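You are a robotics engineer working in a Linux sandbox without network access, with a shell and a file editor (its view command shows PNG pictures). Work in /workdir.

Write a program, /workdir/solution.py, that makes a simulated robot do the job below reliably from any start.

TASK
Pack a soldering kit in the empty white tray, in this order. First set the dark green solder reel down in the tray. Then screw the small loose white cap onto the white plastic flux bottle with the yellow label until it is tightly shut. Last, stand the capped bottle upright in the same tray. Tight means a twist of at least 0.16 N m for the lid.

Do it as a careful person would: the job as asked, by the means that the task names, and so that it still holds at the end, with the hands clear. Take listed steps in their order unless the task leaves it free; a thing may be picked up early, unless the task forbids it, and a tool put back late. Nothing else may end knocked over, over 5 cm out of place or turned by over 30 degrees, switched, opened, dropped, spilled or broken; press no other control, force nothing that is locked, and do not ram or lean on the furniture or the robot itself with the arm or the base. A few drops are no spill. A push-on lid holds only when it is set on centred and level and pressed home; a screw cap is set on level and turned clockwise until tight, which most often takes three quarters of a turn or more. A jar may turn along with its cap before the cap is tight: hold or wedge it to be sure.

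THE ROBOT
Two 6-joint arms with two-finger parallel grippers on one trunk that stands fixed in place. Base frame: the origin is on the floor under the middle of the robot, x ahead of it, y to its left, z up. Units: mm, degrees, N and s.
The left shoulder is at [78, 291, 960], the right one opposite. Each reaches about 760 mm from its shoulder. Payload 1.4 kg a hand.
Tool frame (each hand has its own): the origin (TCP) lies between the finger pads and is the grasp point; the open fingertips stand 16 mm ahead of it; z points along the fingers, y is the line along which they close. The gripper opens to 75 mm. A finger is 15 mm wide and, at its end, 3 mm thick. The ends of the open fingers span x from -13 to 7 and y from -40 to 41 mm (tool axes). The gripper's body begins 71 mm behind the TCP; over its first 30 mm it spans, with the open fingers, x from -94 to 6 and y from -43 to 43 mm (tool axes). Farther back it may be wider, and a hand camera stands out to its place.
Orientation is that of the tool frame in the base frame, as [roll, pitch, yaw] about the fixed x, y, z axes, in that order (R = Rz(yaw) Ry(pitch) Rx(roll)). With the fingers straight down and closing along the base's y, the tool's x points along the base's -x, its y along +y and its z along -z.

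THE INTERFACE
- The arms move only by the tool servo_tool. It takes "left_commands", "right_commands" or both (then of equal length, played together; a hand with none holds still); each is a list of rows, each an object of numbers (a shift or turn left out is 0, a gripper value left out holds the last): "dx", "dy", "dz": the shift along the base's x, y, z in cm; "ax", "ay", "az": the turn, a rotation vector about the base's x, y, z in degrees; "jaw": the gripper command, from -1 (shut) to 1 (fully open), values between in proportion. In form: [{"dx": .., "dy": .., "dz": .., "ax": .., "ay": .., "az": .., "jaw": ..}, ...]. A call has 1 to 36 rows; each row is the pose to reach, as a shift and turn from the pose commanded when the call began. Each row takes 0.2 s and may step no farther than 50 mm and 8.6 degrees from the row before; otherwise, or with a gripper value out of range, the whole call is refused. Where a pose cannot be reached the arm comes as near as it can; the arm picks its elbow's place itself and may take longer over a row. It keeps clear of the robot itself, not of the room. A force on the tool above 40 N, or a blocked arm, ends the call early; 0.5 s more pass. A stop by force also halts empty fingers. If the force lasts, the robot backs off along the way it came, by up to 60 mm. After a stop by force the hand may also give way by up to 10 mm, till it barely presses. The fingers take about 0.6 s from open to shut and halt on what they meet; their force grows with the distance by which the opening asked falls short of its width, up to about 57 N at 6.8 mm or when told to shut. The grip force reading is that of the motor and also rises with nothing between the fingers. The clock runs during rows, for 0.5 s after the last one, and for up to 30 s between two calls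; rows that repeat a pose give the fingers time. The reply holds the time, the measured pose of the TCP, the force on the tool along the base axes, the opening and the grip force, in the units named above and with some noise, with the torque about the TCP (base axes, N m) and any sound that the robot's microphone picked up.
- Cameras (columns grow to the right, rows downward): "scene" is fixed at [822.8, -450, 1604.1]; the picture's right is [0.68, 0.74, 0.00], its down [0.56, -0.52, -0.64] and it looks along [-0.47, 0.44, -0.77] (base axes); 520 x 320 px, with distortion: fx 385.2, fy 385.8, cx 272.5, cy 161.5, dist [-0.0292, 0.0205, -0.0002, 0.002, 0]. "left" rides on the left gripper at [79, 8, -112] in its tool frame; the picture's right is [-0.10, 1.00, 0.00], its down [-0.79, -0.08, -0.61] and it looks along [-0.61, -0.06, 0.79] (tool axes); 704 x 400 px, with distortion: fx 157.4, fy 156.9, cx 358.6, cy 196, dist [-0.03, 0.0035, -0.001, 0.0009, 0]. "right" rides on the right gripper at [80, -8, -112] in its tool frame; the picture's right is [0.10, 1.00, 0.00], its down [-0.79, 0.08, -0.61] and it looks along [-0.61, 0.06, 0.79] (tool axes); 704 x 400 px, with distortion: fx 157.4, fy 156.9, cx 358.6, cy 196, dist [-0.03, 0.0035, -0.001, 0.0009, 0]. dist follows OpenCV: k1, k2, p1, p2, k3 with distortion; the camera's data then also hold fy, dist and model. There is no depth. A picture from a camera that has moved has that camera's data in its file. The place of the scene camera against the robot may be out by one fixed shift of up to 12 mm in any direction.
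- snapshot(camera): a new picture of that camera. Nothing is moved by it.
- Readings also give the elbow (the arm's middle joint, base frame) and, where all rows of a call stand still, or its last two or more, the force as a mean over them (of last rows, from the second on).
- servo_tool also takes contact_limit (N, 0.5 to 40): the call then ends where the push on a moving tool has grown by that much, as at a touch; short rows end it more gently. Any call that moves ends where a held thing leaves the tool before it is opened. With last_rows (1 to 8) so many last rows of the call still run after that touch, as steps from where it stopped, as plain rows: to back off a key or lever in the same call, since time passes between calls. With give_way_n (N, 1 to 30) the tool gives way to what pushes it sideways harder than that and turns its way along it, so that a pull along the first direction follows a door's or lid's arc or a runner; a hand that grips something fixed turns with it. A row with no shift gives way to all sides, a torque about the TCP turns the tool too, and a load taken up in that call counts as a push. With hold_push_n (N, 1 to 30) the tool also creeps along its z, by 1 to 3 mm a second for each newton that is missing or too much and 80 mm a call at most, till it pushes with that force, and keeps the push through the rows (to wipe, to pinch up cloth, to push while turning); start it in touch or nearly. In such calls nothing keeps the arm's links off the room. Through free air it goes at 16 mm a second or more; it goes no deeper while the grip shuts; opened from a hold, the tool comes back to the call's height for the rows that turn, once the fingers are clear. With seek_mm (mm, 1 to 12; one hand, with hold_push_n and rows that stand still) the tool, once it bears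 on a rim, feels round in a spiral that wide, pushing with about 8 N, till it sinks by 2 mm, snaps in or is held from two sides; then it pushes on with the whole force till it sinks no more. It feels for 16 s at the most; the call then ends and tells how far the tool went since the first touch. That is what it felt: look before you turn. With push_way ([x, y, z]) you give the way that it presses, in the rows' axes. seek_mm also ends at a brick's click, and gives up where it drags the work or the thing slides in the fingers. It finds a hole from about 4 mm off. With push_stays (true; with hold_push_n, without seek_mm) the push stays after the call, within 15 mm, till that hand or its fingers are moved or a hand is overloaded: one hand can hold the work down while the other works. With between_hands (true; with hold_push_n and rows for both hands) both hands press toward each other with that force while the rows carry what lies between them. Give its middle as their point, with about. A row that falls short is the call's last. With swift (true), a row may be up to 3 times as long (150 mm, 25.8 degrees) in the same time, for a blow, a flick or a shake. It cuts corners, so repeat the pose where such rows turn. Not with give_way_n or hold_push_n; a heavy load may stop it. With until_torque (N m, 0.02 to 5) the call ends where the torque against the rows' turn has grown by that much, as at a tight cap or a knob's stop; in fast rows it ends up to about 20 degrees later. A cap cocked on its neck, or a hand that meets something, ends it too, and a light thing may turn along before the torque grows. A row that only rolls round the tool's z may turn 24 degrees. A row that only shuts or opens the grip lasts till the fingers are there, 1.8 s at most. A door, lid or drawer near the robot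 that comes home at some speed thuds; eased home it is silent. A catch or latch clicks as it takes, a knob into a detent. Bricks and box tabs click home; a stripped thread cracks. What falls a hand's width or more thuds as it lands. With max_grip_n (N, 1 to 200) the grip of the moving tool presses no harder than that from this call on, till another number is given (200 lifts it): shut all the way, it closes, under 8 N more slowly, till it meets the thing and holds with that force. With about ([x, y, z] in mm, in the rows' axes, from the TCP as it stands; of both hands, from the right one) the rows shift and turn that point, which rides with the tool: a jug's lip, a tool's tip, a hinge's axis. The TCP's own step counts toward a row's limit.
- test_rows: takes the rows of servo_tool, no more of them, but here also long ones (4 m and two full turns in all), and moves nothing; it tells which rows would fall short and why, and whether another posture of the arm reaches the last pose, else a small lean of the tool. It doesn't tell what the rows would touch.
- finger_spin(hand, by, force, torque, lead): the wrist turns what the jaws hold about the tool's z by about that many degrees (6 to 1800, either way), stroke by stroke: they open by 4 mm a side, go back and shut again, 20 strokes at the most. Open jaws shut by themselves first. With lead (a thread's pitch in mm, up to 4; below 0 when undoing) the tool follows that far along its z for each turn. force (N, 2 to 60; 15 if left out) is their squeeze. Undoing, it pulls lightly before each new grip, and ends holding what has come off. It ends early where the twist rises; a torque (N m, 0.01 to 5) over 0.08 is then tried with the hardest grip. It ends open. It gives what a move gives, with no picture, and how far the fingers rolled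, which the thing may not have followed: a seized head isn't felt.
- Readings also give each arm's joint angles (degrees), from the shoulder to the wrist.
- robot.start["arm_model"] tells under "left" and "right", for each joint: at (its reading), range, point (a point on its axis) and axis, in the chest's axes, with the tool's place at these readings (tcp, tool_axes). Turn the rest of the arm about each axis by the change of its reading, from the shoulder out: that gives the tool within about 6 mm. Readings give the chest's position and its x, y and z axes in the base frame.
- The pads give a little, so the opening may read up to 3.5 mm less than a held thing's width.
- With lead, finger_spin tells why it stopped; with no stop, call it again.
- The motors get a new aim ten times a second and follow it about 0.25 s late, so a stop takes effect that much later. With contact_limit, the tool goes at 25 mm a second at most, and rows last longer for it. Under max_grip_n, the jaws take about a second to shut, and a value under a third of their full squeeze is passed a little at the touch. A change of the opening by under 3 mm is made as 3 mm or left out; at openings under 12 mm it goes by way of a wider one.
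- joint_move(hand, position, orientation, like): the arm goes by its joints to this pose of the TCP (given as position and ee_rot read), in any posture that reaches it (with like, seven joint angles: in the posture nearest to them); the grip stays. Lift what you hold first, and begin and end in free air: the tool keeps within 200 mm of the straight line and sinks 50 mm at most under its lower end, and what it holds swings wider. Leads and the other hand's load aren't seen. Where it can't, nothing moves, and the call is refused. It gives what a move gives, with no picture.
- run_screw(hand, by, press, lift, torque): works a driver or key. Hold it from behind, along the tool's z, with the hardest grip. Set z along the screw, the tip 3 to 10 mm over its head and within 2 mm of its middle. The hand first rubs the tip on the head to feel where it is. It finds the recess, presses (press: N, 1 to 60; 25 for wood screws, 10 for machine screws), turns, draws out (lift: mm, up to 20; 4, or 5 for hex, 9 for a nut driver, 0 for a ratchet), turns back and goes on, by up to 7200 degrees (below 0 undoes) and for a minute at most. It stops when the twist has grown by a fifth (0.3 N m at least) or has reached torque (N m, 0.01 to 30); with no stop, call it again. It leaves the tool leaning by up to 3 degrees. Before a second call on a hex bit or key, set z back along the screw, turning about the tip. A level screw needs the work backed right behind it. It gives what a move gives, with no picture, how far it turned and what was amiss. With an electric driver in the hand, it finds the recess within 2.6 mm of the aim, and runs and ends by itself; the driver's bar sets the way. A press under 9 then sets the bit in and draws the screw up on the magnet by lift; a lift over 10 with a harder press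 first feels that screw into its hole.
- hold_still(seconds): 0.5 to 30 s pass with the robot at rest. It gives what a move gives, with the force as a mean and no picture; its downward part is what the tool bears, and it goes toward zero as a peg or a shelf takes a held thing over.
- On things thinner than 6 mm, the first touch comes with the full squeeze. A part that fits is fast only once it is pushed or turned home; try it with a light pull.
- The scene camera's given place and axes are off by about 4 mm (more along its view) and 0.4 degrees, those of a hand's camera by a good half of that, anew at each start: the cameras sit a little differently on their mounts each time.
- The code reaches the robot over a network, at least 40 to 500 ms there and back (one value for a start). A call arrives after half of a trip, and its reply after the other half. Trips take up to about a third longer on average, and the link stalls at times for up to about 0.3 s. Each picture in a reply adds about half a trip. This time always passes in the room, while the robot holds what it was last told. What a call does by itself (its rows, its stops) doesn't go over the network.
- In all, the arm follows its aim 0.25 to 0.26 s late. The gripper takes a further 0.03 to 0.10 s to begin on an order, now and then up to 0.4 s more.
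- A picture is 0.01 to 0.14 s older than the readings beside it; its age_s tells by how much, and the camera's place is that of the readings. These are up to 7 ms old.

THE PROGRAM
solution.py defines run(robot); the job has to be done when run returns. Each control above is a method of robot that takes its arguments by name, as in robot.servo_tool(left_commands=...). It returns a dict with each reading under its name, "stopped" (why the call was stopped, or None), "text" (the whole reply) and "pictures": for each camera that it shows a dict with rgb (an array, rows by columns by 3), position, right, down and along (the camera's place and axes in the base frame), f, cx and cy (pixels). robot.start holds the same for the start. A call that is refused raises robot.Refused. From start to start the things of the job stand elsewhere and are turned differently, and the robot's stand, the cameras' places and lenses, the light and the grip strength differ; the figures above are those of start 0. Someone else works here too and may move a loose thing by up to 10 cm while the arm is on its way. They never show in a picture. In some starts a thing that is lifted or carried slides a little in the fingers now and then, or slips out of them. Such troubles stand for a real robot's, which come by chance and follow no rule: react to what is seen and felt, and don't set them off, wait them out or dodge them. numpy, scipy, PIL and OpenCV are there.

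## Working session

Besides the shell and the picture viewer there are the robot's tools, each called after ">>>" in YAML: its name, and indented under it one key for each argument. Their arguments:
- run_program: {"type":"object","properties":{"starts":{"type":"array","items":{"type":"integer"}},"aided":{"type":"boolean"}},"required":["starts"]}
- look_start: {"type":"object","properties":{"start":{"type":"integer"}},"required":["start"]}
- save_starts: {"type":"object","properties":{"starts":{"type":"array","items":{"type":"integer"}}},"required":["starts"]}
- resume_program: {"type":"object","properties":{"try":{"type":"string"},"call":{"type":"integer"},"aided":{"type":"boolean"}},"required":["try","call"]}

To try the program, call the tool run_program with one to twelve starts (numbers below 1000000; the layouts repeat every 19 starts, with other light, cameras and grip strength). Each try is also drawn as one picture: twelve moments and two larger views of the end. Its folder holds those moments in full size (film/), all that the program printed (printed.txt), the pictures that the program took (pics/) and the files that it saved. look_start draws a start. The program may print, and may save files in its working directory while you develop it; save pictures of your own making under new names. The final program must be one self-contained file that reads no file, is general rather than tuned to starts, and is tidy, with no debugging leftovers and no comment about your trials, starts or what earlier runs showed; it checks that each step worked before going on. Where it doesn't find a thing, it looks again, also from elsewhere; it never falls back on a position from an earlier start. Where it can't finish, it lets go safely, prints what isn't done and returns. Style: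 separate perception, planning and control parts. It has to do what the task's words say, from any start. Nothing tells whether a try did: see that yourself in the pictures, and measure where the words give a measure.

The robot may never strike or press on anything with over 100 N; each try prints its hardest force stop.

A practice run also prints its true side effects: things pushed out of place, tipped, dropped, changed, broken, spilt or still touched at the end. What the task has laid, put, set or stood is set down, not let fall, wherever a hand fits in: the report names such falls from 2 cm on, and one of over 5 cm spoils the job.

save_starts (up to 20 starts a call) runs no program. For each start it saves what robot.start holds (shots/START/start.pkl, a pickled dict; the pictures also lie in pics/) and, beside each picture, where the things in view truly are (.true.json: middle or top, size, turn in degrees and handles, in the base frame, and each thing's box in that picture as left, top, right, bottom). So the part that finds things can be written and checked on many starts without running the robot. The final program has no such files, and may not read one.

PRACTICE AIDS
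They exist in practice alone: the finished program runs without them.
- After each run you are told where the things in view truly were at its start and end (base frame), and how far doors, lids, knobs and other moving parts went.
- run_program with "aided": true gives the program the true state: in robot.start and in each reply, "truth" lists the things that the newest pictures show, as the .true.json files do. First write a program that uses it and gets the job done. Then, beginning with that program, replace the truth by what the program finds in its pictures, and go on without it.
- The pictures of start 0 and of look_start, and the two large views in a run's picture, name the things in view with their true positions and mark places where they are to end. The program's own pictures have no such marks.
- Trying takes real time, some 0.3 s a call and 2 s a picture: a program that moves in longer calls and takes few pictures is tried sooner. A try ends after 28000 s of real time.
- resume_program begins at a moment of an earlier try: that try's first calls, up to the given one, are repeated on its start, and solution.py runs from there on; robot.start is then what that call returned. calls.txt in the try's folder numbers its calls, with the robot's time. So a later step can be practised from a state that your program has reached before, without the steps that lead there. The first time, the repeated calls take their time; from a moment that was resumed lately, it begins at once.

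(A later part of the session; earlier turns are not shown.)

```bash
cd /workdir && cat src/p3_planning.py src/p4_control.py
```

```text
# ======================================================================================
# Planning
# ======================================================================================

STROKE = (85.0, -35.0)  # a screwing stroke, as headings of the left hand from its arm's own
LAST_TWIST = (30.0, -30.0)  # the tightening stroke, as headings from that of the holding hand
BY_CAP = (0, CAP_SEAT + 20.0)  # the grip on the capped bottle by its cap
CAP_HOVER = 20.0  # the cap over the bottle's mouth, when it is lined up
HOLD_LIFT = 33.0  # raised so far, the bottle has room for both hands
HOLD_TILT, HOLD_HEIGHT = 77.0, 57.0
HOLD_WAY = ((114.0, 60.0), (59.0, 0.0), (31.0, 0.0), (4.0, 0.0))  # the holding hand so far back from the bottle and so far up


@dataclass
class Load:
    """A thing in a hand, with its pose in the tool's frame and the place where it was taken up."""
    kind: Kind
    pose: Pose
    origin: np.ndarray

    @property
    def tilt(self):
        """The tilt of the hand at which the thing is upright."""
        return float(np.degrees(np.arctan2(-self.pose.axes[0, 2], -self.pose.axes[2, 2])))

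    def hand_for(self, at, azimuth):
        """The pose of the hand that holds the thing upright with its foot at a place."""
        pose = hand_pose(at, azimuth, self.tilt)
        return pose.shifted(-pose.axes @ self.pose.at)


def azimuth_of(pose):
    return heading(np.cross(pose.axes[:, 1], UP))


def grip_on(kind, tilt, height, at):
    """A thing as it lies in the hand when gripped so."""
    return Load(kind, hand_pose(height * UP, 0, tilt).inverse(), at)


def between(start, goal, step, turn_step=6.0):
    """Poses along the straight way from start to goal, without start."""
    shift, vector = goal.at - start.at, turn_vector(goal.axes @ start.axes.T)
    count = int(max(1, np.ceil(np.linalg.norm(shift) / step), np.ceil(np.linalg.norm(vector) / turn_step)))
    return [Pose(start.at + share * shift, turn(share * vector) @ start.axes) for share in np.arange(1, count + 1) / count]


def hand_points(opening, load=None):
    """Points all over the hand, its camera and its load, in the tool's frame."""
    camera = [box((74, 102), (-20, 20), (-107, -135)), np.array([[-14, 0, -120], [74, 0, -120]])]
    wrist = [box((-140, -14), (-30, 30), (-136, -200))]
    shares = np.linspace(0, 1, 6)[:, None]
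    points = [a + shares * (b - a) for part in hand_parts(opening) + camera + wrist for a, b in combinations(part, 2)]
    return np.unique(np.vstack(points + ([load.pose.outward(body(load.kind))] if load else [])), axis=0)


class Obstacles:
    """What a hand has to keep clear of: the things on the bench, the robot's beam and the other hand."""

    def __init__(self, places, leave_out=(), other_arm=None):
        self.places = {kind: place for kind, place in places.items() if kind not in leave_out}
        self.hand = other_arm and cKDTree(other_arm.pose.outward(hand_points(other_arm.opening, other_arm.load)))

    def gap(self, points):
        gaps = [100.0, np.maximum(points[:, 0] - BEAM_X, points[:, 2] - BEAM_Z).min()]
        for kind, place in self.places.items():
            local = place.inward(points)
            if kind is TRAY:
                beside = np.abs(np.max(np.abs(local[:, :2]) - TRAY_HALF, axis=1) + TRAY_WALL / 2) - TRAY_WALL / 2
            else:
                narrow = kind in (BOTTLE, CAPPED) and local[:, 2] > BOTTLE_BODY[-1][1]
                beside = np.hypot(local[:, 0], local[:, 1]) - np.where(narrow, CAP.radius, kind.radius)
            gaps.append(np.maximum(beside, local[:, 2] - kind.height).min())
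        if self.hand:
            gaps.append(self.hand.query(points, distance_upper_bound=60.0)[0].min() - 5.0)
        return float(min(gaps))

    def room(self, points):
        """Like gap, but also to the bench and to the equipment at its back."""
        equipment = np.maximum(EQUIPMENT_X - points[:, 0], points[:, 2] - EQUIPMENT_Z)
        return min(self.gap(points), points[:, 2].min() - BENCH_Z, equipment.min())


def detours(kinematics, start, end):
    """Sets of joint angles to pass on the way between two postures, the likeliest to serve first."""
    yield []
    shifts = box((0, -60, 60), (0, -60, 60), (30, 70))
    for shift in shifts[np.argsort(np.linalg.norm(shifts, axis=1))]:
        first, last = (kinematics.inverse(kinematics.forward(joints).shifted(shift), joints) for joints in (start, end))
        yield from (vias for vias in ([first], [last], [first, last]) if all(joints is not None for joints in vias))
    bends = np.random.default_rng(0).normal([0, -12, 0, 0, 0, 0], [8, 10, 14, 14, 5, 10], (150, 6))
    for bend in bends[np.argsort(np.linalg.norm(bends * [1, 1, 0.7, 0.4, 0.3, 0.2], axis=1))]:
        yield from ([joints + bend for joints in vias] for vias in ([(start + end) / 2], [start], [end], [start, end]))


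def route(arm, goal, obstacles):
    """True joint angles along a way to a pose that keeps clear of everything."""
    kinematics, points = arm.kinematics, hand_points(arm.opening, arm.load)
    start, end = arm.true_joints, kinematics.inverse(goal)
    if end is None:
        raise Setback(f"the {arm.name} hand can't reach its goal")
    ends = [(pose.at, obstacles.room(pose.outward(points))) for pose in (arm.pose, goal)]
    low, high = kinematics.limits + arm.offsets + [[4.0], [-4.0]]
    low[2] = LEAST_BEND

    def clear(joints, margin):
        pose = kinematics.forward(joints)
        need = min(margin, *(room + 0.2 * np.linalg.norm(pose.at - at) for at, room in ends)) - 3.0
        return obstacles.room(pose.outward(points)) > need

    for margin in (25.0, 13.0):
        for vias in detours(kinematics, start, end):
            corners = [start, *(np.clip(joints, low, high) for joints in vias), end]
            path = [joints for a, b in zip(corners, corners[1:])
                    for joints in np.linspace(a, b, 2 + int(np.abs((b - a) / [2, 2, 3, 5, 5, 5]).max()))[1:]]
            if all(clear(path[k], margin) and clear(path[-1 - k], margin) for k in range((len(path) + 1) // 2)):
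                return path
    raise Setback(f"no clear way for the {arm.name} hand")


def hover_rise(load):
    """How far over its grip the hand has its fingertips clear of the thing's top."""
    return load.kind.height + 14.0 + FINGER_AHEAD - (load.hand_for(np.zeros(3), 0.0).at[2])


def grip_azimuth(arm, load, at, obstacles, slack=2.5):
    """The best heading of the hand for taking a thing at a place or leaving it there; None if there is none."""
    options, points = [], hand_points(JAW_OPEN if load.kind is not CAP else 50.0)
    for swing in (0, 20, -20, 40, -40, 60, -60, 80, -80, 100, -100):
        pose = load.hand_for(at, arm.heading_to(at) + swing)
        gap = obstacles.gap(pose.outward(points))
        if gap > 7.0:
            options.append((abs(swing) / 5 - min(gap, 25.0), swing, pose))
    for _, swing, pose in sorted(options, key=lambda option: option[0]):
        if all(arm.reaches(pose.shifted(rise * UP), slack) for rise in (0.0, hover_rise(load))):
            return arm.heading_to(at) + swing
    return None


def plan_transfer(arms, kind, spots, places):
    """The arm and the grip with which a thing can be taken to one of the spots; None if there is none."""
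    at, obstacles = places[kind].at, Obstacles(places, [kind])
    for arm in sorted(arms, key=lambda each: level_distance(each.kinematics.base, at)):
        for tilt, height in kind.grips:
            load = grip_on(kind, tilt, height, at)
            azimuth = grip_azimuth(arm, load, at, obstacles)
            if azimuth is not None and any(grip_azimuth(arm, load, spot, obstacles, 4.0) is not None for spot in spots):
                return arm, load, azimuth
    return None


def carry_height(arm, goal, obstacles):
    """The lowest rise over its goal at which a load gets there upright and clear of everything."""
    points = hand_points(arm.opening, arm.load)
    for rise in (20.0, 45.0, 65.0, 150.0):
        end = goal.shifted(rise * UP)
        path = between(arm.pose.shifted((end.at[2] - arm.pose.at[2]) * UP), end, 15.0)
        gaps = [obstacles.gap(pose.outward(points)) for pose in path]
        if min(gaps) > 10.0 and all(arm.reaches(pose, 1.0) for pose in path[::4]):
            return rise
    raise Setback(f"no clear way for the {arm.load.kind.name}")


def tray_spots(kind, places):
    """Places for a thing in the tray, best first. The reel leaves the half on the bottle's side free."""
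    tray = places[TRAY]
    if kind is REEL:
        spots = tray.outward([[x, y, TRAY_FLOOR] for x in (0, -15, 15) for y in (-48, 48)])
        return sorted(spots[:2], key=lambda spot: spot[1]) + list(spots[2:])
    spots = tray.outward(box(np.linspace(-30, 30, 5), np.linspace(-60, 60, 13), (TRAY_FLOOR,)))
    obstacles = Obstacles(places, [kind])
    gaps = np.array([obstacles.gap(spot + body(kind)) for spot in spots])
    return [spots[k] for k in np.argsort(-gaps)[:6] if gaps[k] > 8.0]


def bench_spots(kind, near, places, edge):
    """Free places on the bench for a thing, those nearest to a point first."""
    front = min(place.at[0] for place in places.values()) if edge is None else edge + 38.0
    spots = box(np.arange(front, EQUIPMENT_X - 60.0, 10.0), np.arange(-400.0, 401.0, 10.0), (BENCH_Z,))
    free = np.ones(len(spots), bool)
    for other, place in places.items():
        if other is TRAY:
            free &= np.max(np.abs(place.inward(spots)[:, :2]) - TRAY_HALF, axis=1) > kind.radius + 25.0
        elif other is not kind:
            free &= np.linalg.norm(spots - place.at, axis=1) > kind.radius + other.radius + 35.0
    return sorted(spots[free], key=lambda spot: level_distance(spot, near))


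def hold_way(bottle, azimuth):
    """The holding hand's poses on its way in to a bottle whose foot is at a place. The last one is the grip."""
    ahead = turn(azimuth * UP)[:, 0]
    return [hand_pose(bottle + (HOLD_HEIGHT + rise) * UP - back * ahead, azimuth, HOLD_TILT) for back, rise in HOLD_WAY]


def plan_capping(left, right, at, places, slack, room):
    """The heading of the holding hand, if a bottle can be capped at a place with that much to spare; else None."""
    obstacles, points = Obstacles(places, [BOTTLE, CAPPED, CAP]), hand_points(JAW_OPEN)
    raised, options = at + HOLD_LIFT * UP, []
    for swing in (0, -12, 12, -24, -36, -48):
        azimuth = right.heading_to(at) + swing
        holding = hold_way(raised, azimuth)
        gap = min(obstacles.gap(pose.outward(points)) for pose in holding + between(*holding[:2], 30.0))
        if gap > room:
            options.append((abs(swing) / 5 - min(gap, 30.0), azimuth, holding))
    cap, own = grip_on(CAP, 0, BY_CAP[1] - CAP_SEAT, at), left.heading_to(at)
    screwing = [(BOTTLE.height + CAP_HOVER, own + STROKE[0])] + [(CAP_SEAT, own + swing) for swing in (0.0, *STROKE)]
    if options and all(left.reaches(cap.hand_for(at + height * UP, azimuth), slack) for height, azimuth in screwing):
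        for _, azimuth, holding in sorted(options, key=lambda option: option[0]):
            twisting = [cap.hand_for(raised + CAP_SEAT * UP, azimuth + twist) for twist in (LAST_TWIST[0], 0.0)]
            if all(right.reaches(pose, slack) for pose in holding) and all(left.reaches(pose, slack) for pose in twisting):
                return azimuth
    return None


def capping_spot(left, right, spots, places):
    """The first of the spots where a bottle can be capped with ample room, or else with enough of it; or None."""
    spots = [spot for spot in spots if level_distance(spot, left.kinematics.base) < 450.0]
    for slack, room in ((4.5, 30.0), (4.5, 18.0), (2.5, 12.0)):
        for spot in spots:
            if plan_capping(left, right, spot, places, slack, room) is not None:
                return spot
    return None


# ======================================================================================
# Control
# ======================================================================================

STICTION = np.array([0.17, 0.7, 0.4, 0.25, 0.25, 0.3])  # by how much each joint trails its command, give or take a third
STIFFNESS = np.array([80.0, 80.0, 80.0, 10.0, 10.0, 10.0])  # N m per radian
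ROWS_PER_CALL = 36


class Arm(ArmModel):
    """Moves one hand by true poses: makes up for the joints' offsets, sag and stiction."""

    def __init__(self, robot, side, estimator):
        super().__init__(robot.start, side, estimator)
        self.robot, self.aim = robot, self.joints.copy()
        self.sag = self.unloaded = np.zeros(6)
        self.push, self.planned = 0.0, None
        self.load_width, self.gape = 0.0, JAW_OPEN

    @property
    def holds(self):
        """Whether the load is still between the fingers."""
        return self.load is not None and self.opening > self.load_width - 6.0

    def _send(self, aims, opening=None, **options):
        origin, rows = self.nominal.forward(self.aim), []
        for aim in aims:
            pose = self.nominal.forward(aim)
            values = np.r_[(pose.at - origin.at) / 10, turn_vector(pose.axes @ origin.axes.T)]
            rows.append(dict(zip(("dx", "dy", "dz", "ax", "ay", "az"), np.round(values, 4).tolist())))
            if opening is not None:
                rows[-1]["jaw"] = 2 * opening / JAW_OPEN - 1
        try:
            self.read(self.robot.servo_tool(**{f"{self.name}_commands": rows}, **options))
        except self.robot.Refused as refusal:
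            raise Setback(f"the {self.name} arm has refused to move: {refusal}") from refusal
        self.aim = aims[-1]
        if self.reply["stopped"] or "out of reach" in self.reply["text"]:
            self.aim, self.push = self.joints + self.sag, 0.0
            raise Setback(f"the {self.name} arm was stopped: {self.reply['stopped'] or 'out of reach'}")

    def flex(self, true_joints, push):
        """How far the joints give when the load presses down with this force; below 0, the hand bears that weight."""
        tool, jacobian = self.nominal.chain(true_joints)
        lever = tool.axes @ self.load.pose.outward(self.load.kind.height / 2 * UP) if self.load else np.zeros(3)
        levers = np.degrees(jacobian[2]) + np.cross(jacobian[3:].T, lever)[:, 2]
        return np.degrees(-push * levers / 1000 / STIFFNESS)

    @property
    def trail(self):
        """By how much the joints are behind their command, beyond what is accounted for."""
        return self.aim - self.sag - self.flex(self.true_joints, self.push) - self.joints

    def run(self, path, push=None):
        """Runs through true joint angles, one set to a row, while the downward push goes over to the given one."""
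        push = self.push if push is None else push
        band = STICTION if self.push > 0 else np.clip(np.abs(self.trail), STICTION, 1.3 * STICTION)
        joints, lead = self.planned if self.push > 0 else (self.joints, np.clip(self.trail, -band, band))
        aims, last = [], self.aim
        for true_joints, force in zip(path, np.linspace(self.push, push, len(path) + 1)[1:]):
            following = true_joints - self.offsets
            lead = np.clip(lead + 12 * STICTION * (following - joints), -band, band)
            joints = following
            aim = np.clip(joints + self.sag + lead + self.flex(true_joints, force), *self.nominal.limits)
            rows = len(between(self.nominal.forward(last), self.nominal.forward(aim), 42.0, 7.5))
            aims += list(np.linspace(last, aim, rows + 1)[1:])
            last = aim
        self.push, self.planned = push, (joints, lead)
        for first in range(0, len(aims), ROWS_PER_CALL):
            self._send(aims[first:first + ROWS_PER_CALL])
        if self.load and not self.holds:
            raise Setback(f"the {self.load.kind.name} has slipped out of the {self.name} hand")

    def follow(self, poses, push=None):
        path = [self.true_joints]
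        for pose in poses:
            path.append(self.kinematics.inverse(pose, path[-1]))
            if path[-1] is None:
                raise Setback(f"the {self.name} hand can't reach its goal")
        self.run(path[1:], push)

    def move(self, goal, step=20.0):
        self.follow(between(self.pose, goal, step))

    def settle(self, goal, tolerance=2.0, step=20.0):
        """Moves to a pose in free air and corrects till it is within tolerance."""
        for _ in range(4):
            miss = max(np.linalg.norm(goal.at - self.pose.at), 2 * np.linalg.norm(turn_vector(goal.axes @ self.pose.axes.T)))
            if miss < tolerance:
                return
            self.move(goal, min(step, miss / 2.9))
            self.sag = self.sag + 0.5 * (self.trail - np.clip(self.trail, -1.3 * STICTION, 1.3 * STICTION))
        if np.linalg.norm(goal.at - self.pose.at) > 5.0 + tolerance:
            raise Setback(f"something is in the way of the {self.name} hand")

    def touch_down(self, goal):
        """Comes down to a pose in which the hand or its load rests on something, and presses lightly."""
        self.move(goal, 2.5)
        self.sag = self.unloaded if self.load else self.sag
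        self.follow([goal] * 4, 2.5)

    def lift(self, rise):
        """Takes the load's weight, and raises it."""
        goal, self.unloaded = self.pose.shifted(rise * UP), self.sag
        self.follow(between(self.pose, self.pose.shifted(2.0 * UP), 0.7), -self.load.kind.weight)
        self.settle(goal, 3.0, 5.0)

    def lower(self, goal):
        """Brings the load down to where it stands on something, and hands its weight over."""
        self.touch_down(goal)
        self.follow([self.pose] * 2, 0.0)

    def open(self, gape=None):
        """Opens the fingers so wide, or else as wide as they were before the last grip."""
        self.load, self.push, self.gape = None, 0.0, gape or self.gape
        self._send([self.aim] * 3, self.gape)

    def close_on(self, kind):
        """Grips, and checks that what is between the fingers is as wide as a thing of this kind."""
        self._send([self.aim] * 3, 0.0, max_grip_n=kind.squeeze)
        self.load_width = self.opening
        if not -5.0 < self.opening - 2 * kind.radius < 3.0:
            raise Setback(f"the {self.name} hand has missed the {kind.name}")
```

```bash
cd /workdir && cat src/p5_task.py
```

```text
# ======================================================================================
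# The task
# ======================================================================================

ATTEMPTS = 5
CAP_OPENING = 44.0  # the fingers around the cap
SCREW_PUSH = 10.0  # presses the cap into the thread and keeps the bottle from turning along
TIGHT = 0.3  # N m that both hands have to feel; well over the 0.16 asked for, as the readings are rough


class Packer:
    def __init__(self, robot):
        self.robot = robot
        estimator = Estimator()
        self.arms = self.left, self.right = Arm(robot, "left", estimator), Arm(robot, "right", estimator)
        self.tracker = Tracker(robot, self.arms, estimator)
        self.places = self.tracker.places
        self.edge = None

    # ---- Getting about and looking ---------------------------------------------------

    def obstacles(self, arm):
        return Obstacles(self.places, other_arm=self.other(arm))

    def other(self, arm):
        return self.right if arm is self.left else self.left

    def travel(self, arm, goal):
        arm.run(route(arm, goal, self.obstacles(arm)))

    def lookouts(self, arm):
        """Poses from which a hand overlooks its half of the bench. It waits at the last one."""
        side = 1 if arm is self.left else -1
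        return [hand_pose([x, side * y, z], side * azimuth, tilt)
                for x, y, z, azimuth, tilt in ((400, 200, 970, -5, 35), (350, 350, 960, -40, 10), (270, 380, 1000, 0, 0))]

    def park(self, arm):
        if np.linalg.norm(arm.pose.at - self.lookouts(arm)[-1].at) > 30.0:
            self.travel(arm, self.lookouts(arm)[-1])

    def glance(self):
        """Takes in what the three cameras show at the start."""
        pictures = self.robot.start["pictures"]
        self.edge = front_edge(View(pictures["scene"]))
        for eye in (self.tracker.scene, *self.arms):
            self.tracker.look(eye, pictures[eye.name])

    def survey(self):
        """Finds the things, and lets both arms learn their joints' offsets on the way."""
        for arm in self.arms:
            for pose in self.lookouts(arm):
                self.travel(arm, pose)
                self.tracker.look(arm)

    def find(self, *kinds, anew=False):
        """Looks from more and more places till the places of these things are known, or till they are seen anew."""
        missing = {kind for kind in kinds if anew or kind not in self.places}
        for arm, pose in [(None, None)] + [(arm, pose) for arm in self.arms for pose in self.lookouts(arm)]:
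            if missing:
                if arm:
                    self.park(self.other(arm))
                    self.travel(arm, pose)
                missing -= set(self.tracker.look(arm))
        for kind in missing:
            self.tracker.note(kind)
        if missing:
            raise Setback(f"the {missing.pop().name} is nowhere to be seen")

    def locate(self, arm, kind):
        """A thing's place as the hand's camera sees it now."""
        if kind not in self.tracker.look(arm):
            self.tracker.note(kind)
            raise Setback(f"the {kind.name} is no longer where it was")
        return self.places[kind].at

    def free_spots(self, kind, near):
        return bench_spots(kind, near, self.places, self.edge)

    # ---- Taking and leaving things ---------------------------------------------------

    def take(self, kind, plan):
        """Grips a thing where it stands. plan gives the arm, the grip and the heading for it."""
        for _ in range(4):
            choice = plan()
            if choice is None:
                raise Setback(f"no hand can get at the {kind.name}")
            arm, load, azimuth = choice
            self.park(self.other(arm))
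            arm.open(CAP_OPENING if kind is CAP else JAW_OPEN)
            self.travel(arm, load.hand_for(load.origin + hover_rise(load) * UP, azimuth))
            at = self.locate(arm, kind)
            if level_distance(at, load.origin) < 15.0:
                break
        else:
            raise Setback(f"the {kind.name} keeps moving")
        for rise in (hover_rise(load) - 8.0, 8.0):
            arm.settle(load.hand_for(at + rise * UP, azimuth), step=12.0)
            seen = kind in self.tracker.look(arm) or rise == 8.0  # between the fingers it may be hard to make out
            if not seen or kind not in self.places or level_distance(at, self.places[kind].at) > 6.0:
                raise Setback(f"the {kind.name} is no longer where it was")
            at = self.places[kind].at
        if kind is CAP and abs(load.tilt) < 1.0:
            arm.touch_down(load.hand_for(at - 2.0 * UP, azimuth))
            arm.learn_from_touch(at[2])
            in_hand = Pose(np.append(arm.pose.inward(at)[:2], FINGER_AHEAD), arm.pose.axes.T)
        else:
            arm.settle(load.hand_for(at, azimuth), 3.0, 3.0)
            in_hand = None
        self.grip(arm, kind, at, kind, in_hand)
        return arm

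    def grip(self, arm, kind, at, by, in_hand=None):
        """Closes the fingers on that part of a thing which by names."""
        arm.close_on(by)
        arm.load = Load(kind, in_hand or arm.pose.inverse() * Pose(at), at)
        arm.load.pose.at[1] = 0.0
        self.tracker.note(kind)

    def choose(self, arm, spots, last=None):
        """The first of the spots where the load can be left, with the heading for it. Sticks to the last choice."""
        obstacles = self.obstacles(arm)
        for spot in sorted(spots, key=lambda each: last is None or level_distance(each, last) > 8.0):
            azimuth = grip_azimuth(arm, arm.load, spot, obstacles)
            if azimuth is not None:
                return spot, azimuth
        raise Setback(f"there is no place for the {arm.load.kind.name}")

    def watch_load(self, arm, gripped):
        """Takes a look, and checks that the load still lies in the hand much as it was gripped."""
        self.tracker.look(arm)
        slide = (arm.pose * gripped).inverse() * arm.pose * arm.load.pose
        if np.linalg.norm(slide.outward(arm.load.kind.height / 2 * UP) - arm.load.kind.height / 2 * UP) > 12.0 or slide.axes[2, 2] < 0.97:
            raise Setback(f"the {arm.load.kind.name} has slid in the fingers")

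    def leave(self, arm, spots):
        """Carries the load to the first place that suits among those that spots gives, and sets it down."""
        gripped, at = arm.load.pose, None
        arm.lift(15.0)
        for _ in range(8):
            self.watch_load(arm, gripped)
            at, azimuth = self.choose(arm, spots(), at)
            goal = arm.load.hand_for(at, azimuth)
            if level_distance(arm.pose.at, goal.at) < 12.0:
                break
            end = goal.shifted(carry_height(arm, goal, self.obstacles(arm)) * UP)
            rise = end.at[2] - arm.pose.at[2]
            if rise > 8.0:
                arm.settle(arm.pose.shifted(rise * UP), 4.0, 12.0)
            else:
                arm.move(end, 15.0)
        else:
            raise Setback(f"the place for the {arm.load.kind.name} keeps moving")
        arm.settle(arm.load.hand_for(at + 12.0 * UP, azimuth), 3.0, 10.0)
        self.tracker.look(arm)
        self.set_down(arm, at, azimuth)

    def set_down(self, arm, at, azimuth):
        """Stands the load on a place, lets go and rises clear of it."""
        load = arm.load
        arm.lower(load.hand_for(at, azimuth))
        self.tracker.note(load.kind, arm.pose.outward(load.pose.at))
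        arm.open()
        arm.move(arm.pose.shifted(hover_rise(load) * UP), 12.0)

    def transfer(self, kind, spots):
        arm = self.take(kind, lambda: plan_transfer(self.arms, kind, spots(), self.places))
        self.leave(arm, spots)
        if kind not in self.tracker.look(arm):
            self.find(kind, anew=True)

    def pack(self, kind):
        """Stands a thing in the tray. One that has dropped into it is set down anew, if a hand can get at it."""
        self.find(kind, TRAY)

        def spots():
            return tray_spots(kind, self.places)

        if not self.tracker.in_tray(self.places[kind].at) or plan_transfer(self.arms, kind, spots(), self.places):
            self.transfer(kind, spots)
        if not self.tracker.in_tray(self.places[kind].at):
            raise Setback(f"the {kind.name} stands beside the tray")

    # ---- Capping the bottle ----------------------------------------------------------

    def make_capping_room(self, bottle):
        """Moves the bottle, if it can't be capped where it stands; first the cap, if that takes up the only place."""
        at = self.places[bottle].at
        if plan_capping(*self.arms, at, self.places, 1.5, 14.0) is not None:
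            return
        spot = capping_spot(*self.arms, self.free_spots(bottle, at), self.places)
        if spot is None:
            others = {kind: place for kind, place in self.places.items() if kind is not CAP}
            spot = capping_spot(*self.arms, bench_spots(bottle, at, others, self.edge), others)
            if spot is None:
                raise Setback("there is no place to cap the bottle")
            aside = [each for each in self.free_spots(CAP, self.places[CAP].at) if level_distance(each, spot) > 90.0]
            self.transfer(CAP, lambda: aside[:10])
        self.transfer(bottle, lambda: [spot])

    def take_cap(self):
        """Takes the cap from above with the left hand; if it lies out of reach for that, fetches it nearer first."""
        def plan():
            load = grip_on(CAP, *CAP.grips[0], self.places[CAP].at)
            azimuth = grip_azimuth(self.left, load, load.origin, Obstacles(self.places, [CAP]))
            return None if azimuth is None else (self.left, load, azimuth)

        if plan() is None:
            spots = self.free_spots(CAP, self.left.kinematics.base + [380.0, -50.0, 0.0])[:5]
            self.transfer(CAP, lambda: spots)
        self.take(CAP, plan)

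    def bring_cap(self):
        """Carries the cap over the bottle. Returns the heading of the hand."""
        arm = self.left
        self.tracker.look(arm)
        gripped = arm.load.pose
        arm.lift(20.0)
        for _ in range(4):
            self.watch_load(arm, gripped)
            aimed = self.places[BOTTLE].at
            if plan_capping(*self.arms, aimed, self.places, 0.0, 6.0) is None:
                raise Setback("the bottle has been moved out of reach")
            azimuth = arm.heading_to(aimed) + STROKE[0]
            self.travel(arm, arm.load.hand_for(aimed + (BOTTLE.height + CAP_HOVER) * UP, azimuth))
            at = self.locate(arm, BOTTLE)
            if level_distance(at, aimed) < 12.0:
                arm.settle(arm.load.hand_for(at + (BOTTLE.height + 12.0) * UP, azimuth), 3.0)
                return azimuth
        raise Setback("the bottle keeps moving")

    def seat_cap(self, azimuth):
        """Dabs the cap down on the neck, lining it up anew by what each touch shows, till it sinks on."""
        arm = self.left
        at = self.locate(arm, BOTTLE)
        rim = arm.load.hand_for(at + BOTTLE.height * UP, azimuth)
        aside = np.cross(UP, turn(arm.heading_to(at) * UP)[:, 0])
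        for count in range(12):
            corners = [arm.pose, arm.pose.shifted((rim.at[2] + 10.0 - arm.pose.at[2]) * UP),
                       rim.shifted(16.0 * UP + 5.0 * aside), rim.shifted(9.0 * UP), rim.shifted(-4.0 * UP)]
            arm.follow([pose for a, b, step in zip(corners, corners[1:], (4, 3, 2, 1.2)) for pose in between(a, b, step)])
            lag, miss = rim.at - arm.pose.at, None
            if lag[2] < 1.5:
                self.tracker.load_rests_at(arm, at[2] + BOTTLE.height)
                miss = self.tracker.cap_miss(arm)
            spiral = 0.15 * count * turn(137.5 * count * UP)[:, 0]
            rim = Pose(arm.pose.at + lag * LEVEL + spiral + (0.0 if miss is None else 0.8 * miss), rim.axes)
            if (miss is None or np.linalg.norm(miss) < 1.5) and self.press_cap(at[2] + CAP_SEAT + 5.0):
                break
        else:
            raise Setback("the cap won't go onto the neck")
        at = self.locate(arm, BOTTLE)
        if level_distance(at, arm.pose.outward(arm.load.pose.at)) > 8.0:
            raise Setback("the cap has gone down beside the neck")
        arm.load = Load(CAPPED, arm.load.pose * Pose(-CAP_SEAT * UP), at)
        self.tracker.exchange(BOTTLE, CAPPED)
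        self.tracker.note(CAPPED)

    def press_cap(self, height):
        """Presses the cap down for as long as it sinks. Returns whether its foot has got below a height."""
        arm = self.left
        while True:
            before = arm.pose
            arm.follow(between(before, before.shifted(-8.0 * UP), 1.5))
            low = arm.pose.outward(arm.load.pose.at)[2] < height
            if low or before.at[2] - arm.pose.at[2] < 1.5:
                return low

    def screw(self):
        """One clockwise stroke with the bottle standing on the bench."""
        arm = self.left
        at = arm.load.origin
        poses = [arm.load.hand_for(at, arm.heading_to(at) + swing) for swing in np.linspace(*STROKE, 25)]
        arm.follow([poses[0]] * 3, SCREW_PUSH)
        arm.follow(poses)
        arm.follow([poses[-1]] * 4, 0.0)
        self.release_cap()

    def grip_cap(self, azimuth):
        """Takes a new grip on the cap that sits on the bottle."""
        arm = self.left
        at = self.places[CAPPED].at
        load = grip_on(CAPPED, *BY_CAP, at)
        if np.linalg.norm(arm.pose.at - load.hand_for(at, azimuth).at) > 10.0:
            arm.open(CAP_OPENING)
            self.travel(arm, load.hand_for(at + hover_rise(load) * UP, azimuth))
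            at = self.locate(arm, CAPPED)
        arm.settle(load.hand_for(at + 5.0 * UP, azimuth), 3.0, 12.0)
        at = self.locate(arm, CAPPED)
        arm.settle(load.hand_for(at, azimuth))
        try:
            self.grip(arm, CAPPED, at, CAP)
        except Setback:
            if abs(arm.opening - 2 * BOTTLE_NECK[0][0]) < 4.0:
                self.tracker.exchange(CAPPED, BOTTLE)
            raise

    def release_cap(self):
        arm = self.left
        self.tracker.note(CAPPED, arm.pose.outward(arm.load.pose.outward(CAP_SEAT * UP)))
        arm.open()

    def raise_by_cap(self, azimuth):
        """Lifts the bottle, and brings the other hand up to its body."""
        left, right = self.arms
        at = left.load.origin
        raised = at + HOLD_LIFT * UP
        right.open(JAW_OPEN)
        self.travel(right, hold_way(raised, azimuth)[0])
        left.lift(HOLD_LIFT)
        right.move(hold_way(raised, azimuth)[1], 10.0)
        for stage in (2, 3):
            view = self.tracker.view(right)
            sighting = sight(view, CAPPED, Pose(raised), 15.0, 4.0)
            if sighting is None:
                if sight(view, BOTTLE, Pose(at), 15.0, 4.0):
                    self.tracker.exchange(CAPPED, BOTTLE)
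                    self.tracker.note(BOTTLE, at)
                    left.load = Load(CAP, left.load.pose * Pose(CAP_SEAT * UP), self.free_spots(CAP, at)[0])
                raise Setback("the bottle hasn't come up with its cap")
            raised = sighting.pose.at
            right.settle(hold_way(raised, azimuth)[stage], 2.0, 10.0)

    def twist(self):
        """Turns the cap on against the holding hand. Returns the torque that both hands feel at the end."""
        left, right = self.arms
        left.read(right.reply)
        start, right_rest, left_rest = left.pose, right.twist, left.twist
        centre = start.outward(left.load.pose.outward(CAP_SEAT * UP))
        for done in np.arange(0.0, LAST_TWIST[0] - LAST_TWIST[1], 6.0):
            left.follow([start.turned(-(done + step) * UP, centre) for step in (2.0, 4.0, 6.0, 6.0)])
            right.read(left.reply)
            torque = min(left.twist - left_rest - 0.1, right_rest - right.twist)
            if torque > TIGHT or not left.reaches(start.turned(-(done + 12.0) * UP, centre), 0.0):
                break
        left.move(left.pose)
        return torque

    def tighten(self):
        """Twists the cap while the other hand holds the bottle. Returns the torque reached."""
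        left, right = self.arms
        azimuth = plan_capping(left, right, self.places[CAPPED].at, self.places, -1.0, 7.0)
        if azimuth is None:
            raise Setback("there is no room for the holding hand")
        self.grip_cap(azimuth + LAST_TWIST[0])
        try:
            self.raise_by_cap(azimuth)
            right.close_on(CAPPED)
            torque = self.twist()
        finally:
            self.withdraw_holding_hand(azimuth)
        left.lower(left.load.hand_for(left.load.origin, azimuth_of(left.pose)))
        self.release_cap()
        return torque

    def withdraw_holding_hand(self, azimuth):
        left, right = self.arms
        if level_distance(right.pose.at, left.pose.at) < HOLD_WAY[0][0] - 15.0:
            right.open()
            for pose in hold_way(left.pose.at - BY_CAP[1] * UP, azimuth)[1::-1]:
                right.move(pose, 12.0)

    def cap_bottle(self):
        if BOTTLE in self.tracker.kinds:
            self.find(BOTTLE, CAP, TRAY)
            self.make_capping_room(BOTTLE)
            self.take_cap()
            self.seat_cap(self.bring_cap())
            self.screw()
        else:
            self.find(CAPPED, TRAY)
            self.make_capping_room(CAPPED)
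        for _ in range(3):
            self.grip_cap(self.left.heading_to(self.places[CAPPED].at) + STROKE[0])
            self.screw()
            torque = self.tighten()
            if torque > TIGHT:
                print(f"The cap is tight: both hands felt at least {torque:.2f} N m.")
                self.left.move(self.left.pose.shifted(28.0 * UP), 10.0)
                return
        raise Setback("the cap doesn't get tight")

    # ---- Getting out of trouble ------------------------------------------------------

    def put_back(self, arm):
        """Sets the load down where it was taken up, or else near there."""
        load = arm.load
        at = np.append(arm.pose.outward(load.pose.at)[:2], load.origin[2])
        azimuth = azimuth_of(arm.pose)
        if level_distance(at, load.origin) > 15.0:
            arm.move(arm.pose.shifted(15.0 * UP), 5.0)
            at, azimuth = self.choose(arm, self.free_spots(load.kind, load.origin)[:60])
            self.travel(arm, load.hand_for(at + 20.0 * UP, azimuth))
            self.tracker.look(arm)
        self.set_down(arm, at, azimuth)

    def recover(self):
        """Empties the hands safely, takes them out of the way and looks at how things stand."""
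        for arm in self.arms:
            for _ in range(3):
                if arm.holds:
                    with suppress(Setback):
                        self.put_back(arm)
            with suppress(Setback):
                if arm.holds:
                    foot = arm.pose.outward(arm.load.pose.at)
                    self.set_down(arm, np.append(foot[:2], self.tracker.floor(foot)), azimuth_of(arm.pose))
            with suppress(Setback):
                arm.open()
                arm.move(arm.pose.shifted(np.clip(BENCH_Z + CAPPED.height + 35.0 - arm.pose.at[2], 0.0, 100.0) * UP))
        self.tracker.look()
        for arm in self.arms:
            with suppress(Setback):
                self.park(arm)
        self.tracker.look()

    # ---- The whole job ---------------------------------------------------------------

    def finish(self):
        """Takes the hands clear, and checks that the kit is in the tray."""
        for arm in self.arms:
            self.park(arm)
        for kind in (REEL, CAPPED):
            self.find(kind, TRAY, anew=True)
            if not self.tracker.in_tray(self.places[kind].at):
                self.pack(kind)
        for arm in self.arms:
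            self.park(arm)

    def work(self):
        """Does the steps in their order. Returns those that aren't done."""
        steps = [("look over the bench", self.survey),
                 ("set the reel down in the tray", lambda: self.pack(REEL)),
                 ("screw the cap tightly onto the bottle", self.cap_bottle),
                 ("stand the capped bottle in the tray", lambda: self.pack(CAPPED)),
                 ("check the packed kit", self.finish)]
        self.glance()
        for number, (name, step) in enumerate(steps):
            for _ in range(ATTEMPTS):
                try:
                    step()
                    break
                except Setback as setback:
                    print(f"While trying to {name}: {setback}.")
                    self.recover()
            else:
                return [name for name, _ in steps[number:]]
        return []


def run(robot):
    undone = Packer(robot).work()
    print("Not done: " + "; ".join(undone) + "." if undone else "The kit is packed.")
```

```bash
cd /workdir && cat dev/t_plan.py dev/stress.sh && cat dev/trace.py && cat dev/sum.py && cat build.sh && cat dev/ed.py
```

```text
exec(open('/workdir/dev/off.py').read())
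import json,time
class Fake:
    def __init__(s,st): s.start=st
def layout(n):
    st=pickle.load(open(f'/workdir/shots/{n}/start.pkl','rb'))
    T={}
    for f in glob.glob(f'/workdir/shots/{n}/**/*.true.json',recursive=True):
        j=json.load(open(f))
        for t in (j if isinstance(j,list) else j.get('things',[])): T[t['name']]=t
    d=dict(truth=T); return st,{KINDS[k]:true_pose(d,k) for k in ('tray','reel','cap','bottle')}
def el(arm,pose): 
    j=arm.kinematics.inverse(pose); return None if j is None else round(j[2])
def entry(p,at,az):
    L,R=p.arms; t=time.time(); keep=p.places.pop(BOTTLE); cap=p.places.pop(CAP); o=''
    L.load=grip_on(CAPPED,*BY_CAP,at); L.joints=L.kinematics.inverse(L.load.hand_for(at,az+30)); L.opening=26
    R.joints=R.kinematics.inverse(p.lookouts(R)[-1]); R.opening=75
    try: o+=f"in{len(route(R,hold_way(at+HOLD_LIFT*UP,az)[0],p.obstacles(R)))}"
    except Setback: o+='NOWAY'
    R.joints=R.kinematics.inverse(hold_way(at+HOLD_LIFT*UP,az)[0]); L.joints=L.kinematics.inverse(L.load.hand_for(at+28*UP,az)); L.load=None; L.opening=44; p.places[CAPPED]=keep
    try: o+=f" out{len(route(R,p.lookouts(R)[-1],p.obstacles(R)))}"
    except Setback: o+=' NOWAY'
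    p.places.pop(CAPPED); p.places[BOTTLE]=keep; p.places[CAP]=cap
    return o+f' {time.time()-t:.1f}s'
if __name__=='__main__':
  sh=[float(x) for x in sys.argv[1:3]] or [0,0]
  for n in range(19):
    st,pl=layout(n); p=Packer(Fake(st)); p.places.update(pl); L,R=p.arms; o=[n]; E=p.tracker.estimator
    for a,x in zip(p.arms,sh): E.state[E.slots[a.name].start+9]=x; E.state[E.slots[a.name].start+3]=x/4.2
    p.edge=front_edge(View(st['pictures']['scene']))
    def tr(kind,spots):
        c=plan_transfer(p.arms,kind,spots,p.places)
        if c is None: o.append(f'{kind.name}: NONE'); return
        arm,load,az=c
        for s in spots:
            a2=grip_azimuth(arm,load,s,Obstacles(p.places,[kind]))
            if a2 is not None: break
        o.append(f'{kind.name[:4]} {arm.name[0]} t{load.tilt:.0f} sw{az-arm.heading_to(load.origin):.0f}/{a2-arm.heading_to(s):.0f} el{el(arm,load.hand_for(load.origin,az))}/{el(arm,load.hand_for(s,a2))} |')
        p.places[kind]=Pose(np.array(s))
    tr(REEL,tray_spots(REEL,p.places))
    def fake_transfer(kind,spots): b=p.places[kind].at; tr(kind,spots()); o.append(f'moved {level_distance(b,p.places[kind].at):.0f} |')
    p.transfer=fake_transfer
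    try: p.make_capping_room(BOTTLE)
    except Setback as e: o.append(str(e))
    at=p.places[BOTTLE].at; az=plan_capping(L,R,at,p.places,1.5,7)
    cap=grip_on(CAP,*CAP.grips[0],at)
    if az is not None: o.append(f'gap {min(Obstacles(p.places,[BOTTLE,CAP]).gap(b.outward(hand_points(75))) for b in hold_way(at+HOLD_LIFT*UP,az)):.0f} {entry(p,at,az)} hold sw{az-R.heading_to(at):.0f} el{el(R,hold_way(at+30*UP,az)[-1])} screw el{[el(L,cap.hand_for(at+117*UP,L.heading_to(at)+s)) for s in (85,0,-35)]} |')
    def fake_take(kind,plan):
        c=plan(); o.append('cap NONE' if c is None else f'cap sw{c[2]-L.heading_to(c[1].origin):.0f} el{el(L,c[1].hand_for(c[1].origin,c[2]))} |')
    p.take=fake_take; p.take_cap()
    p.places[CAPPED]=p.places.pop(BOTTLE); p.places.pop(CAP)
    tr(CAPPED,tray_spots(CAPPED,p.places))
    print(*o)
export OMP_NUM_THREADS=1; (python3 dev/t_plan.py -25 -25 > /tmp/a.txt 2>&1 & python3 dev/t_plan.py 25 25 > /tmp/b.txt 2>&1; wait;python3 dev/t_plan.py -25 25 > /tmp/c.txt 2>&1 & python3 dev/t_plan.py 10 -25 > /tmp/d.txt 2>&1; wait); for f in a b c d; do python3 - /tmp/$f.txt <<'E'
import sys,re
for l in open(sys.argv[1]):
    print(l.split()[0]+':'+','.join(re.findall(r'bott . |cap [lr] |moved \d+|NO\w+|no place|gap \d+|hold sw-?\d+|\w+Error|\d+\.\ds(?<!0\.\ds)',l)).replace('moved ','').replace('hold ','').replace(' ',''),end='  ')
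print('\n')
E
done

# ---------------- development tracing ----------------
import pickle, sys, traceback, time
np.set_printoptions(suppress=True, precision=1, linewidth=200)
NAMES={'tray':'parts tray','reel':'solder reel','cap':'lid','bottle':'flux bottle','capped bottle':'flux bottle'}
DEV=dict(truth={},views=[],clock=0,depth=0,last={})
STOP_AT_SETBACK=False
import builtins
LOG=[]
def say(*a): LOG.append(' '.join(map(str,(f"{DEV['clock']:6.1f}",' '*DEV['depth'],*a))))
def print(*a,**k):
    LOG.append(' '.join(map(str,a))); builtins.print(' '.join(map(str,a))[:160])
def true_foot(name):
    t=DEV['truth'].get(NAMES[name])
    if t: return np.array([t['centre'][0],t['centre'][1],t['foot_top_z'][0]])
class Spy:
    def __init__(s,r): s.r=r; s.start=r.start; s.Refused=r.Refused; s.n=0; s.eat(r.start)
    def eat(s,rep):
        DEV['clock']=rep.get('clock',DEV['clock'])
        for t in rep.get('truth',[]) or []:
            n=t['name']
            if n in NAMES.values():
                DEV['truth'][n]=t; o=DEV['last'].get(n)
                if o is None or np.linalg.norm(np.subtract(o['centre'],t['centre']))>4 or abs(o['tilt']-t['tilt'])>3:
                    if o is not None and not any(a.load and (NAMES[a.load.kind.name]==n or a.load.kind is CAPPED and n=='lid') for a in P.arms): say(f'   * call {s.n}',n,t['centre'],'tilt',t['tilt'],'yaw',t['yaw'])
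                    DEV['last'][n]=t
        txt=[l for l in rep.get('text','').split('\n') if l and not l.startswith(('left_','right_','chest','clock','left joints','right joints'))]
        if txt and 'left_position' in rep and s.n: say(f'   ! call {s.n}',txt)
    def __getattr__(s,k):
        def f(**kw):
            s.n+=1; rep=getattr(s.r,k)(**kw); s.eat(rep); DEV['n']=s.n; return rep
        return f
def wrap(cls,name,show=None):
    f=getattr(cls,name)
    def g(self,*a,**k):
        say(name,*[getattr(x,'name',getattr(x,'side',None)) or (x.at if isinstance(x,Pose) else x if isinstance(x,(np.ndarray,float)) else '') for x in a],f"[{DEV.get('n')}]"); DEV['depth']+=1
        try: r=f(self,*a,**k)
        finally: DEV['depth']-=1
        if show: show(self,a,r)
        return r
    setattr(cls,name,g)
for n in [n for n in vars(Packer) if not n.startswith('_') and n not in('other','lookouts','locate','work','park','find','obstacles','choose','free_spots','watch_load','grip')]: wrap(Packer,n)
wrap(Arm,'close_on',lambda s,a,r:say('  width',s.opening,'sag',s.sag))
_view=Tracker.view
def view(self,arm,picture=None):
    v=_view(self,arm,picture)
    DEV['views'].append(dict(n=DEV.get('n',0),cam=arm.name,png=cv2.imencode('.png',v.rgb)[1],pose=(v.pose.at,v.pose.axes),focal=v.focal,centre=v.centre,lens=v.lens,truth=dict(DEV['truth']),
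        hands=[(a.name,a.pose.at,a.pose.axes,a.opening,a.load and (a.load.kind.name,a.load.pose.at.copy(),a.load.pose.axes)) for a in self.arms],places={k.name:(p.at,p.axes) for k,p in self.places.items()},kinds=[k.name for k in self.kinds],doubt=self.doubt(arm)))
    return v
Tracker.view=view
_look=Tracker.look
def look(self,arm=None,picture=None):
    seen=_look(self,arm,picture); o=[]
    for k in seen:
        t=true_foot(k.name); p=(arm.pose*arm.load.pose).at if arm and arm.load and arm.load.kind is k else self.places[k].at
        o.append(f"{k.name}{np.round(p-t,1) if t is not None else np.round(p)}")
    say('look',len(DEV['views'])-1,arm.name if arm else 'scene',*o,(f'| load {arm.load.pose.at} tilt {arm.load.tilt:.1f} sag {arm.sag}' if arm and arm.load else ''))
    return seen
Tracker.look=look
_follow=Arm.follow
def follow(self,poses,push=None):
    _follow(self,poses,push); T=DEV['truth']; push=self.push>0
    if self.load and self.load.kind in (CAP,CAPPED) and self.name=='left' and self.pose.at[2]>870 and (push or P.right.opening<60 or self.load.kind is CAP and self.pose.at[2]<900) and 'lid' in T:
        say('   cap',self.pose.at-poses[-1].at,'az',round(azimuth_of(self.pose)),'rel',(T['lid']['yaw']-T['flux bottle']['yaw'])%360,np.subtract(T['lid']['centre'],T['flux bottle']['centre']),'Mz',self.twist,self.reply['right_moment'][2])
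    elif self.load and self.load.kind in (CAP,CAPPED) and self.name=='left' and self.pose.at[2]>870 and (push or P.right.opening<60):
        say('   cap',self.pose.at-poses[-1].at,'az',round(azimuth_of(self.pose)),'Mz',self.twist,self.reply['right_moment'][2])
Arm.follow=follow
_send=Arm._send
def send(self,*a,**k):
    j0,a0=self.joints.copy(),self.aim.copy()
    try: _send(self,*a,**k)
    finally:
        DEV.setdefault('moves',[]).append(dict(side=self.name,j0=j0,a0=a0,aims=np.array(a[0]),j1=self.joints.copy(),flex=self.flex(self.true_joints,self.push),push=self.push,sag=self.sag.copy(),load=self.load and self.load.kind.name,n=DEV['n'],at=self.pose.at))
        t=self.load and DEV['truth'].get(NAMES[self.load.kind.name])
        if t:
            p=self.pose.inward(t['centre']); o=DEV.get('inhand')
            if o is None or o[0] is not self.load or np.linalg.norm(p-o[1])>2.5 or abs(t['tilt']-o[2])>3:
                say(f"   # call {DEV['n']} in hand",p,'tilt',t['tilt'],'believed',self.load.pose.outward(self.load.kind.height/2*UP),'z',t['foot_top_z'][0],'w',self.opening); DEV['inhand']=(self.load,p,t['tilt'])
        if not self.load and self is P.left: pass
Arm._send=send
_init=Packer.__init__
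def init(self,robot):
    global P; P=self; _init(self,robot)
Packer.__init__=init
_run=run
def run(robot):
    pickle.dump(dict(robot.start),open('start.pkl','wb'))
    try: _run(Spy(robot))
    except Exception: LOG.append(traceback.format_exc()); builtins.print(LOG[-1][-500:])
    finally:
        pickle.dump(DEV['views'],open('views.pkl','wb')); pickle.dump(DEV.get('moves'),open('moves.pkl','wb'))
        say('edge',P.edge,'offsets',*[P.tracker.estimator[n] for n in ('left','right','scene')],'cpu',round(time.process_time()))

        open('trace.txt','w').write('\n'.join(LOG))
import sys,glob,re
for r in sorted(glob.glob(f'/workdir/runs/{sys.argv[1]}*'),key=lambda s:(s.split('_start')[0],int(s.split('start')[-1]))):
    L=open(r+'/trace.txt').read().split('\n'); print('==',r.split('/')[-1],'looks',sum(' look ' in l for l in L),'seat tries',sum(bool(re.search(r' cap \[.* (7\d|6[3-9])\.\] Mz',l)) for l in L)+1)
    for l in L:
        if re.search(r'While|Not done|Traceback|Error|  \* call|  ! call|packed|tight:',l): print('  ',re.sub(r'\.0(?=[,\]])','',re.sub(' +',' ',l))[:int(sys.argv[2]) if len(sys.argv)>2 else 170])
#!/bin/bash
cd /workdir; if [ "$1" = final ]; then cat src/p*.py > solution.py; else cat src/p*.py dev/trace.py > solution.py; fi; python3 -c "import runpy;runpy.run_path('solution.py')"
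def sub(p,a,b,n=1):
    s=open(p).read(); assert a in s,(p,a); open(p,'w').write(s.replace(a,b,n))
def cut(p,a,b,new):
    s=open(p).read(); i=s.index(a); j=s.index(b,i) if b else len(s); open(p,'w').write(s[:i]+new+s[j:])
H,P,M,L,C,T=['/workdir/src/'+n for n in ('p0_head.py','p1_perception.py','p2_model.py','p3_planning.py','p4_control.py','p5_task.py')]
```

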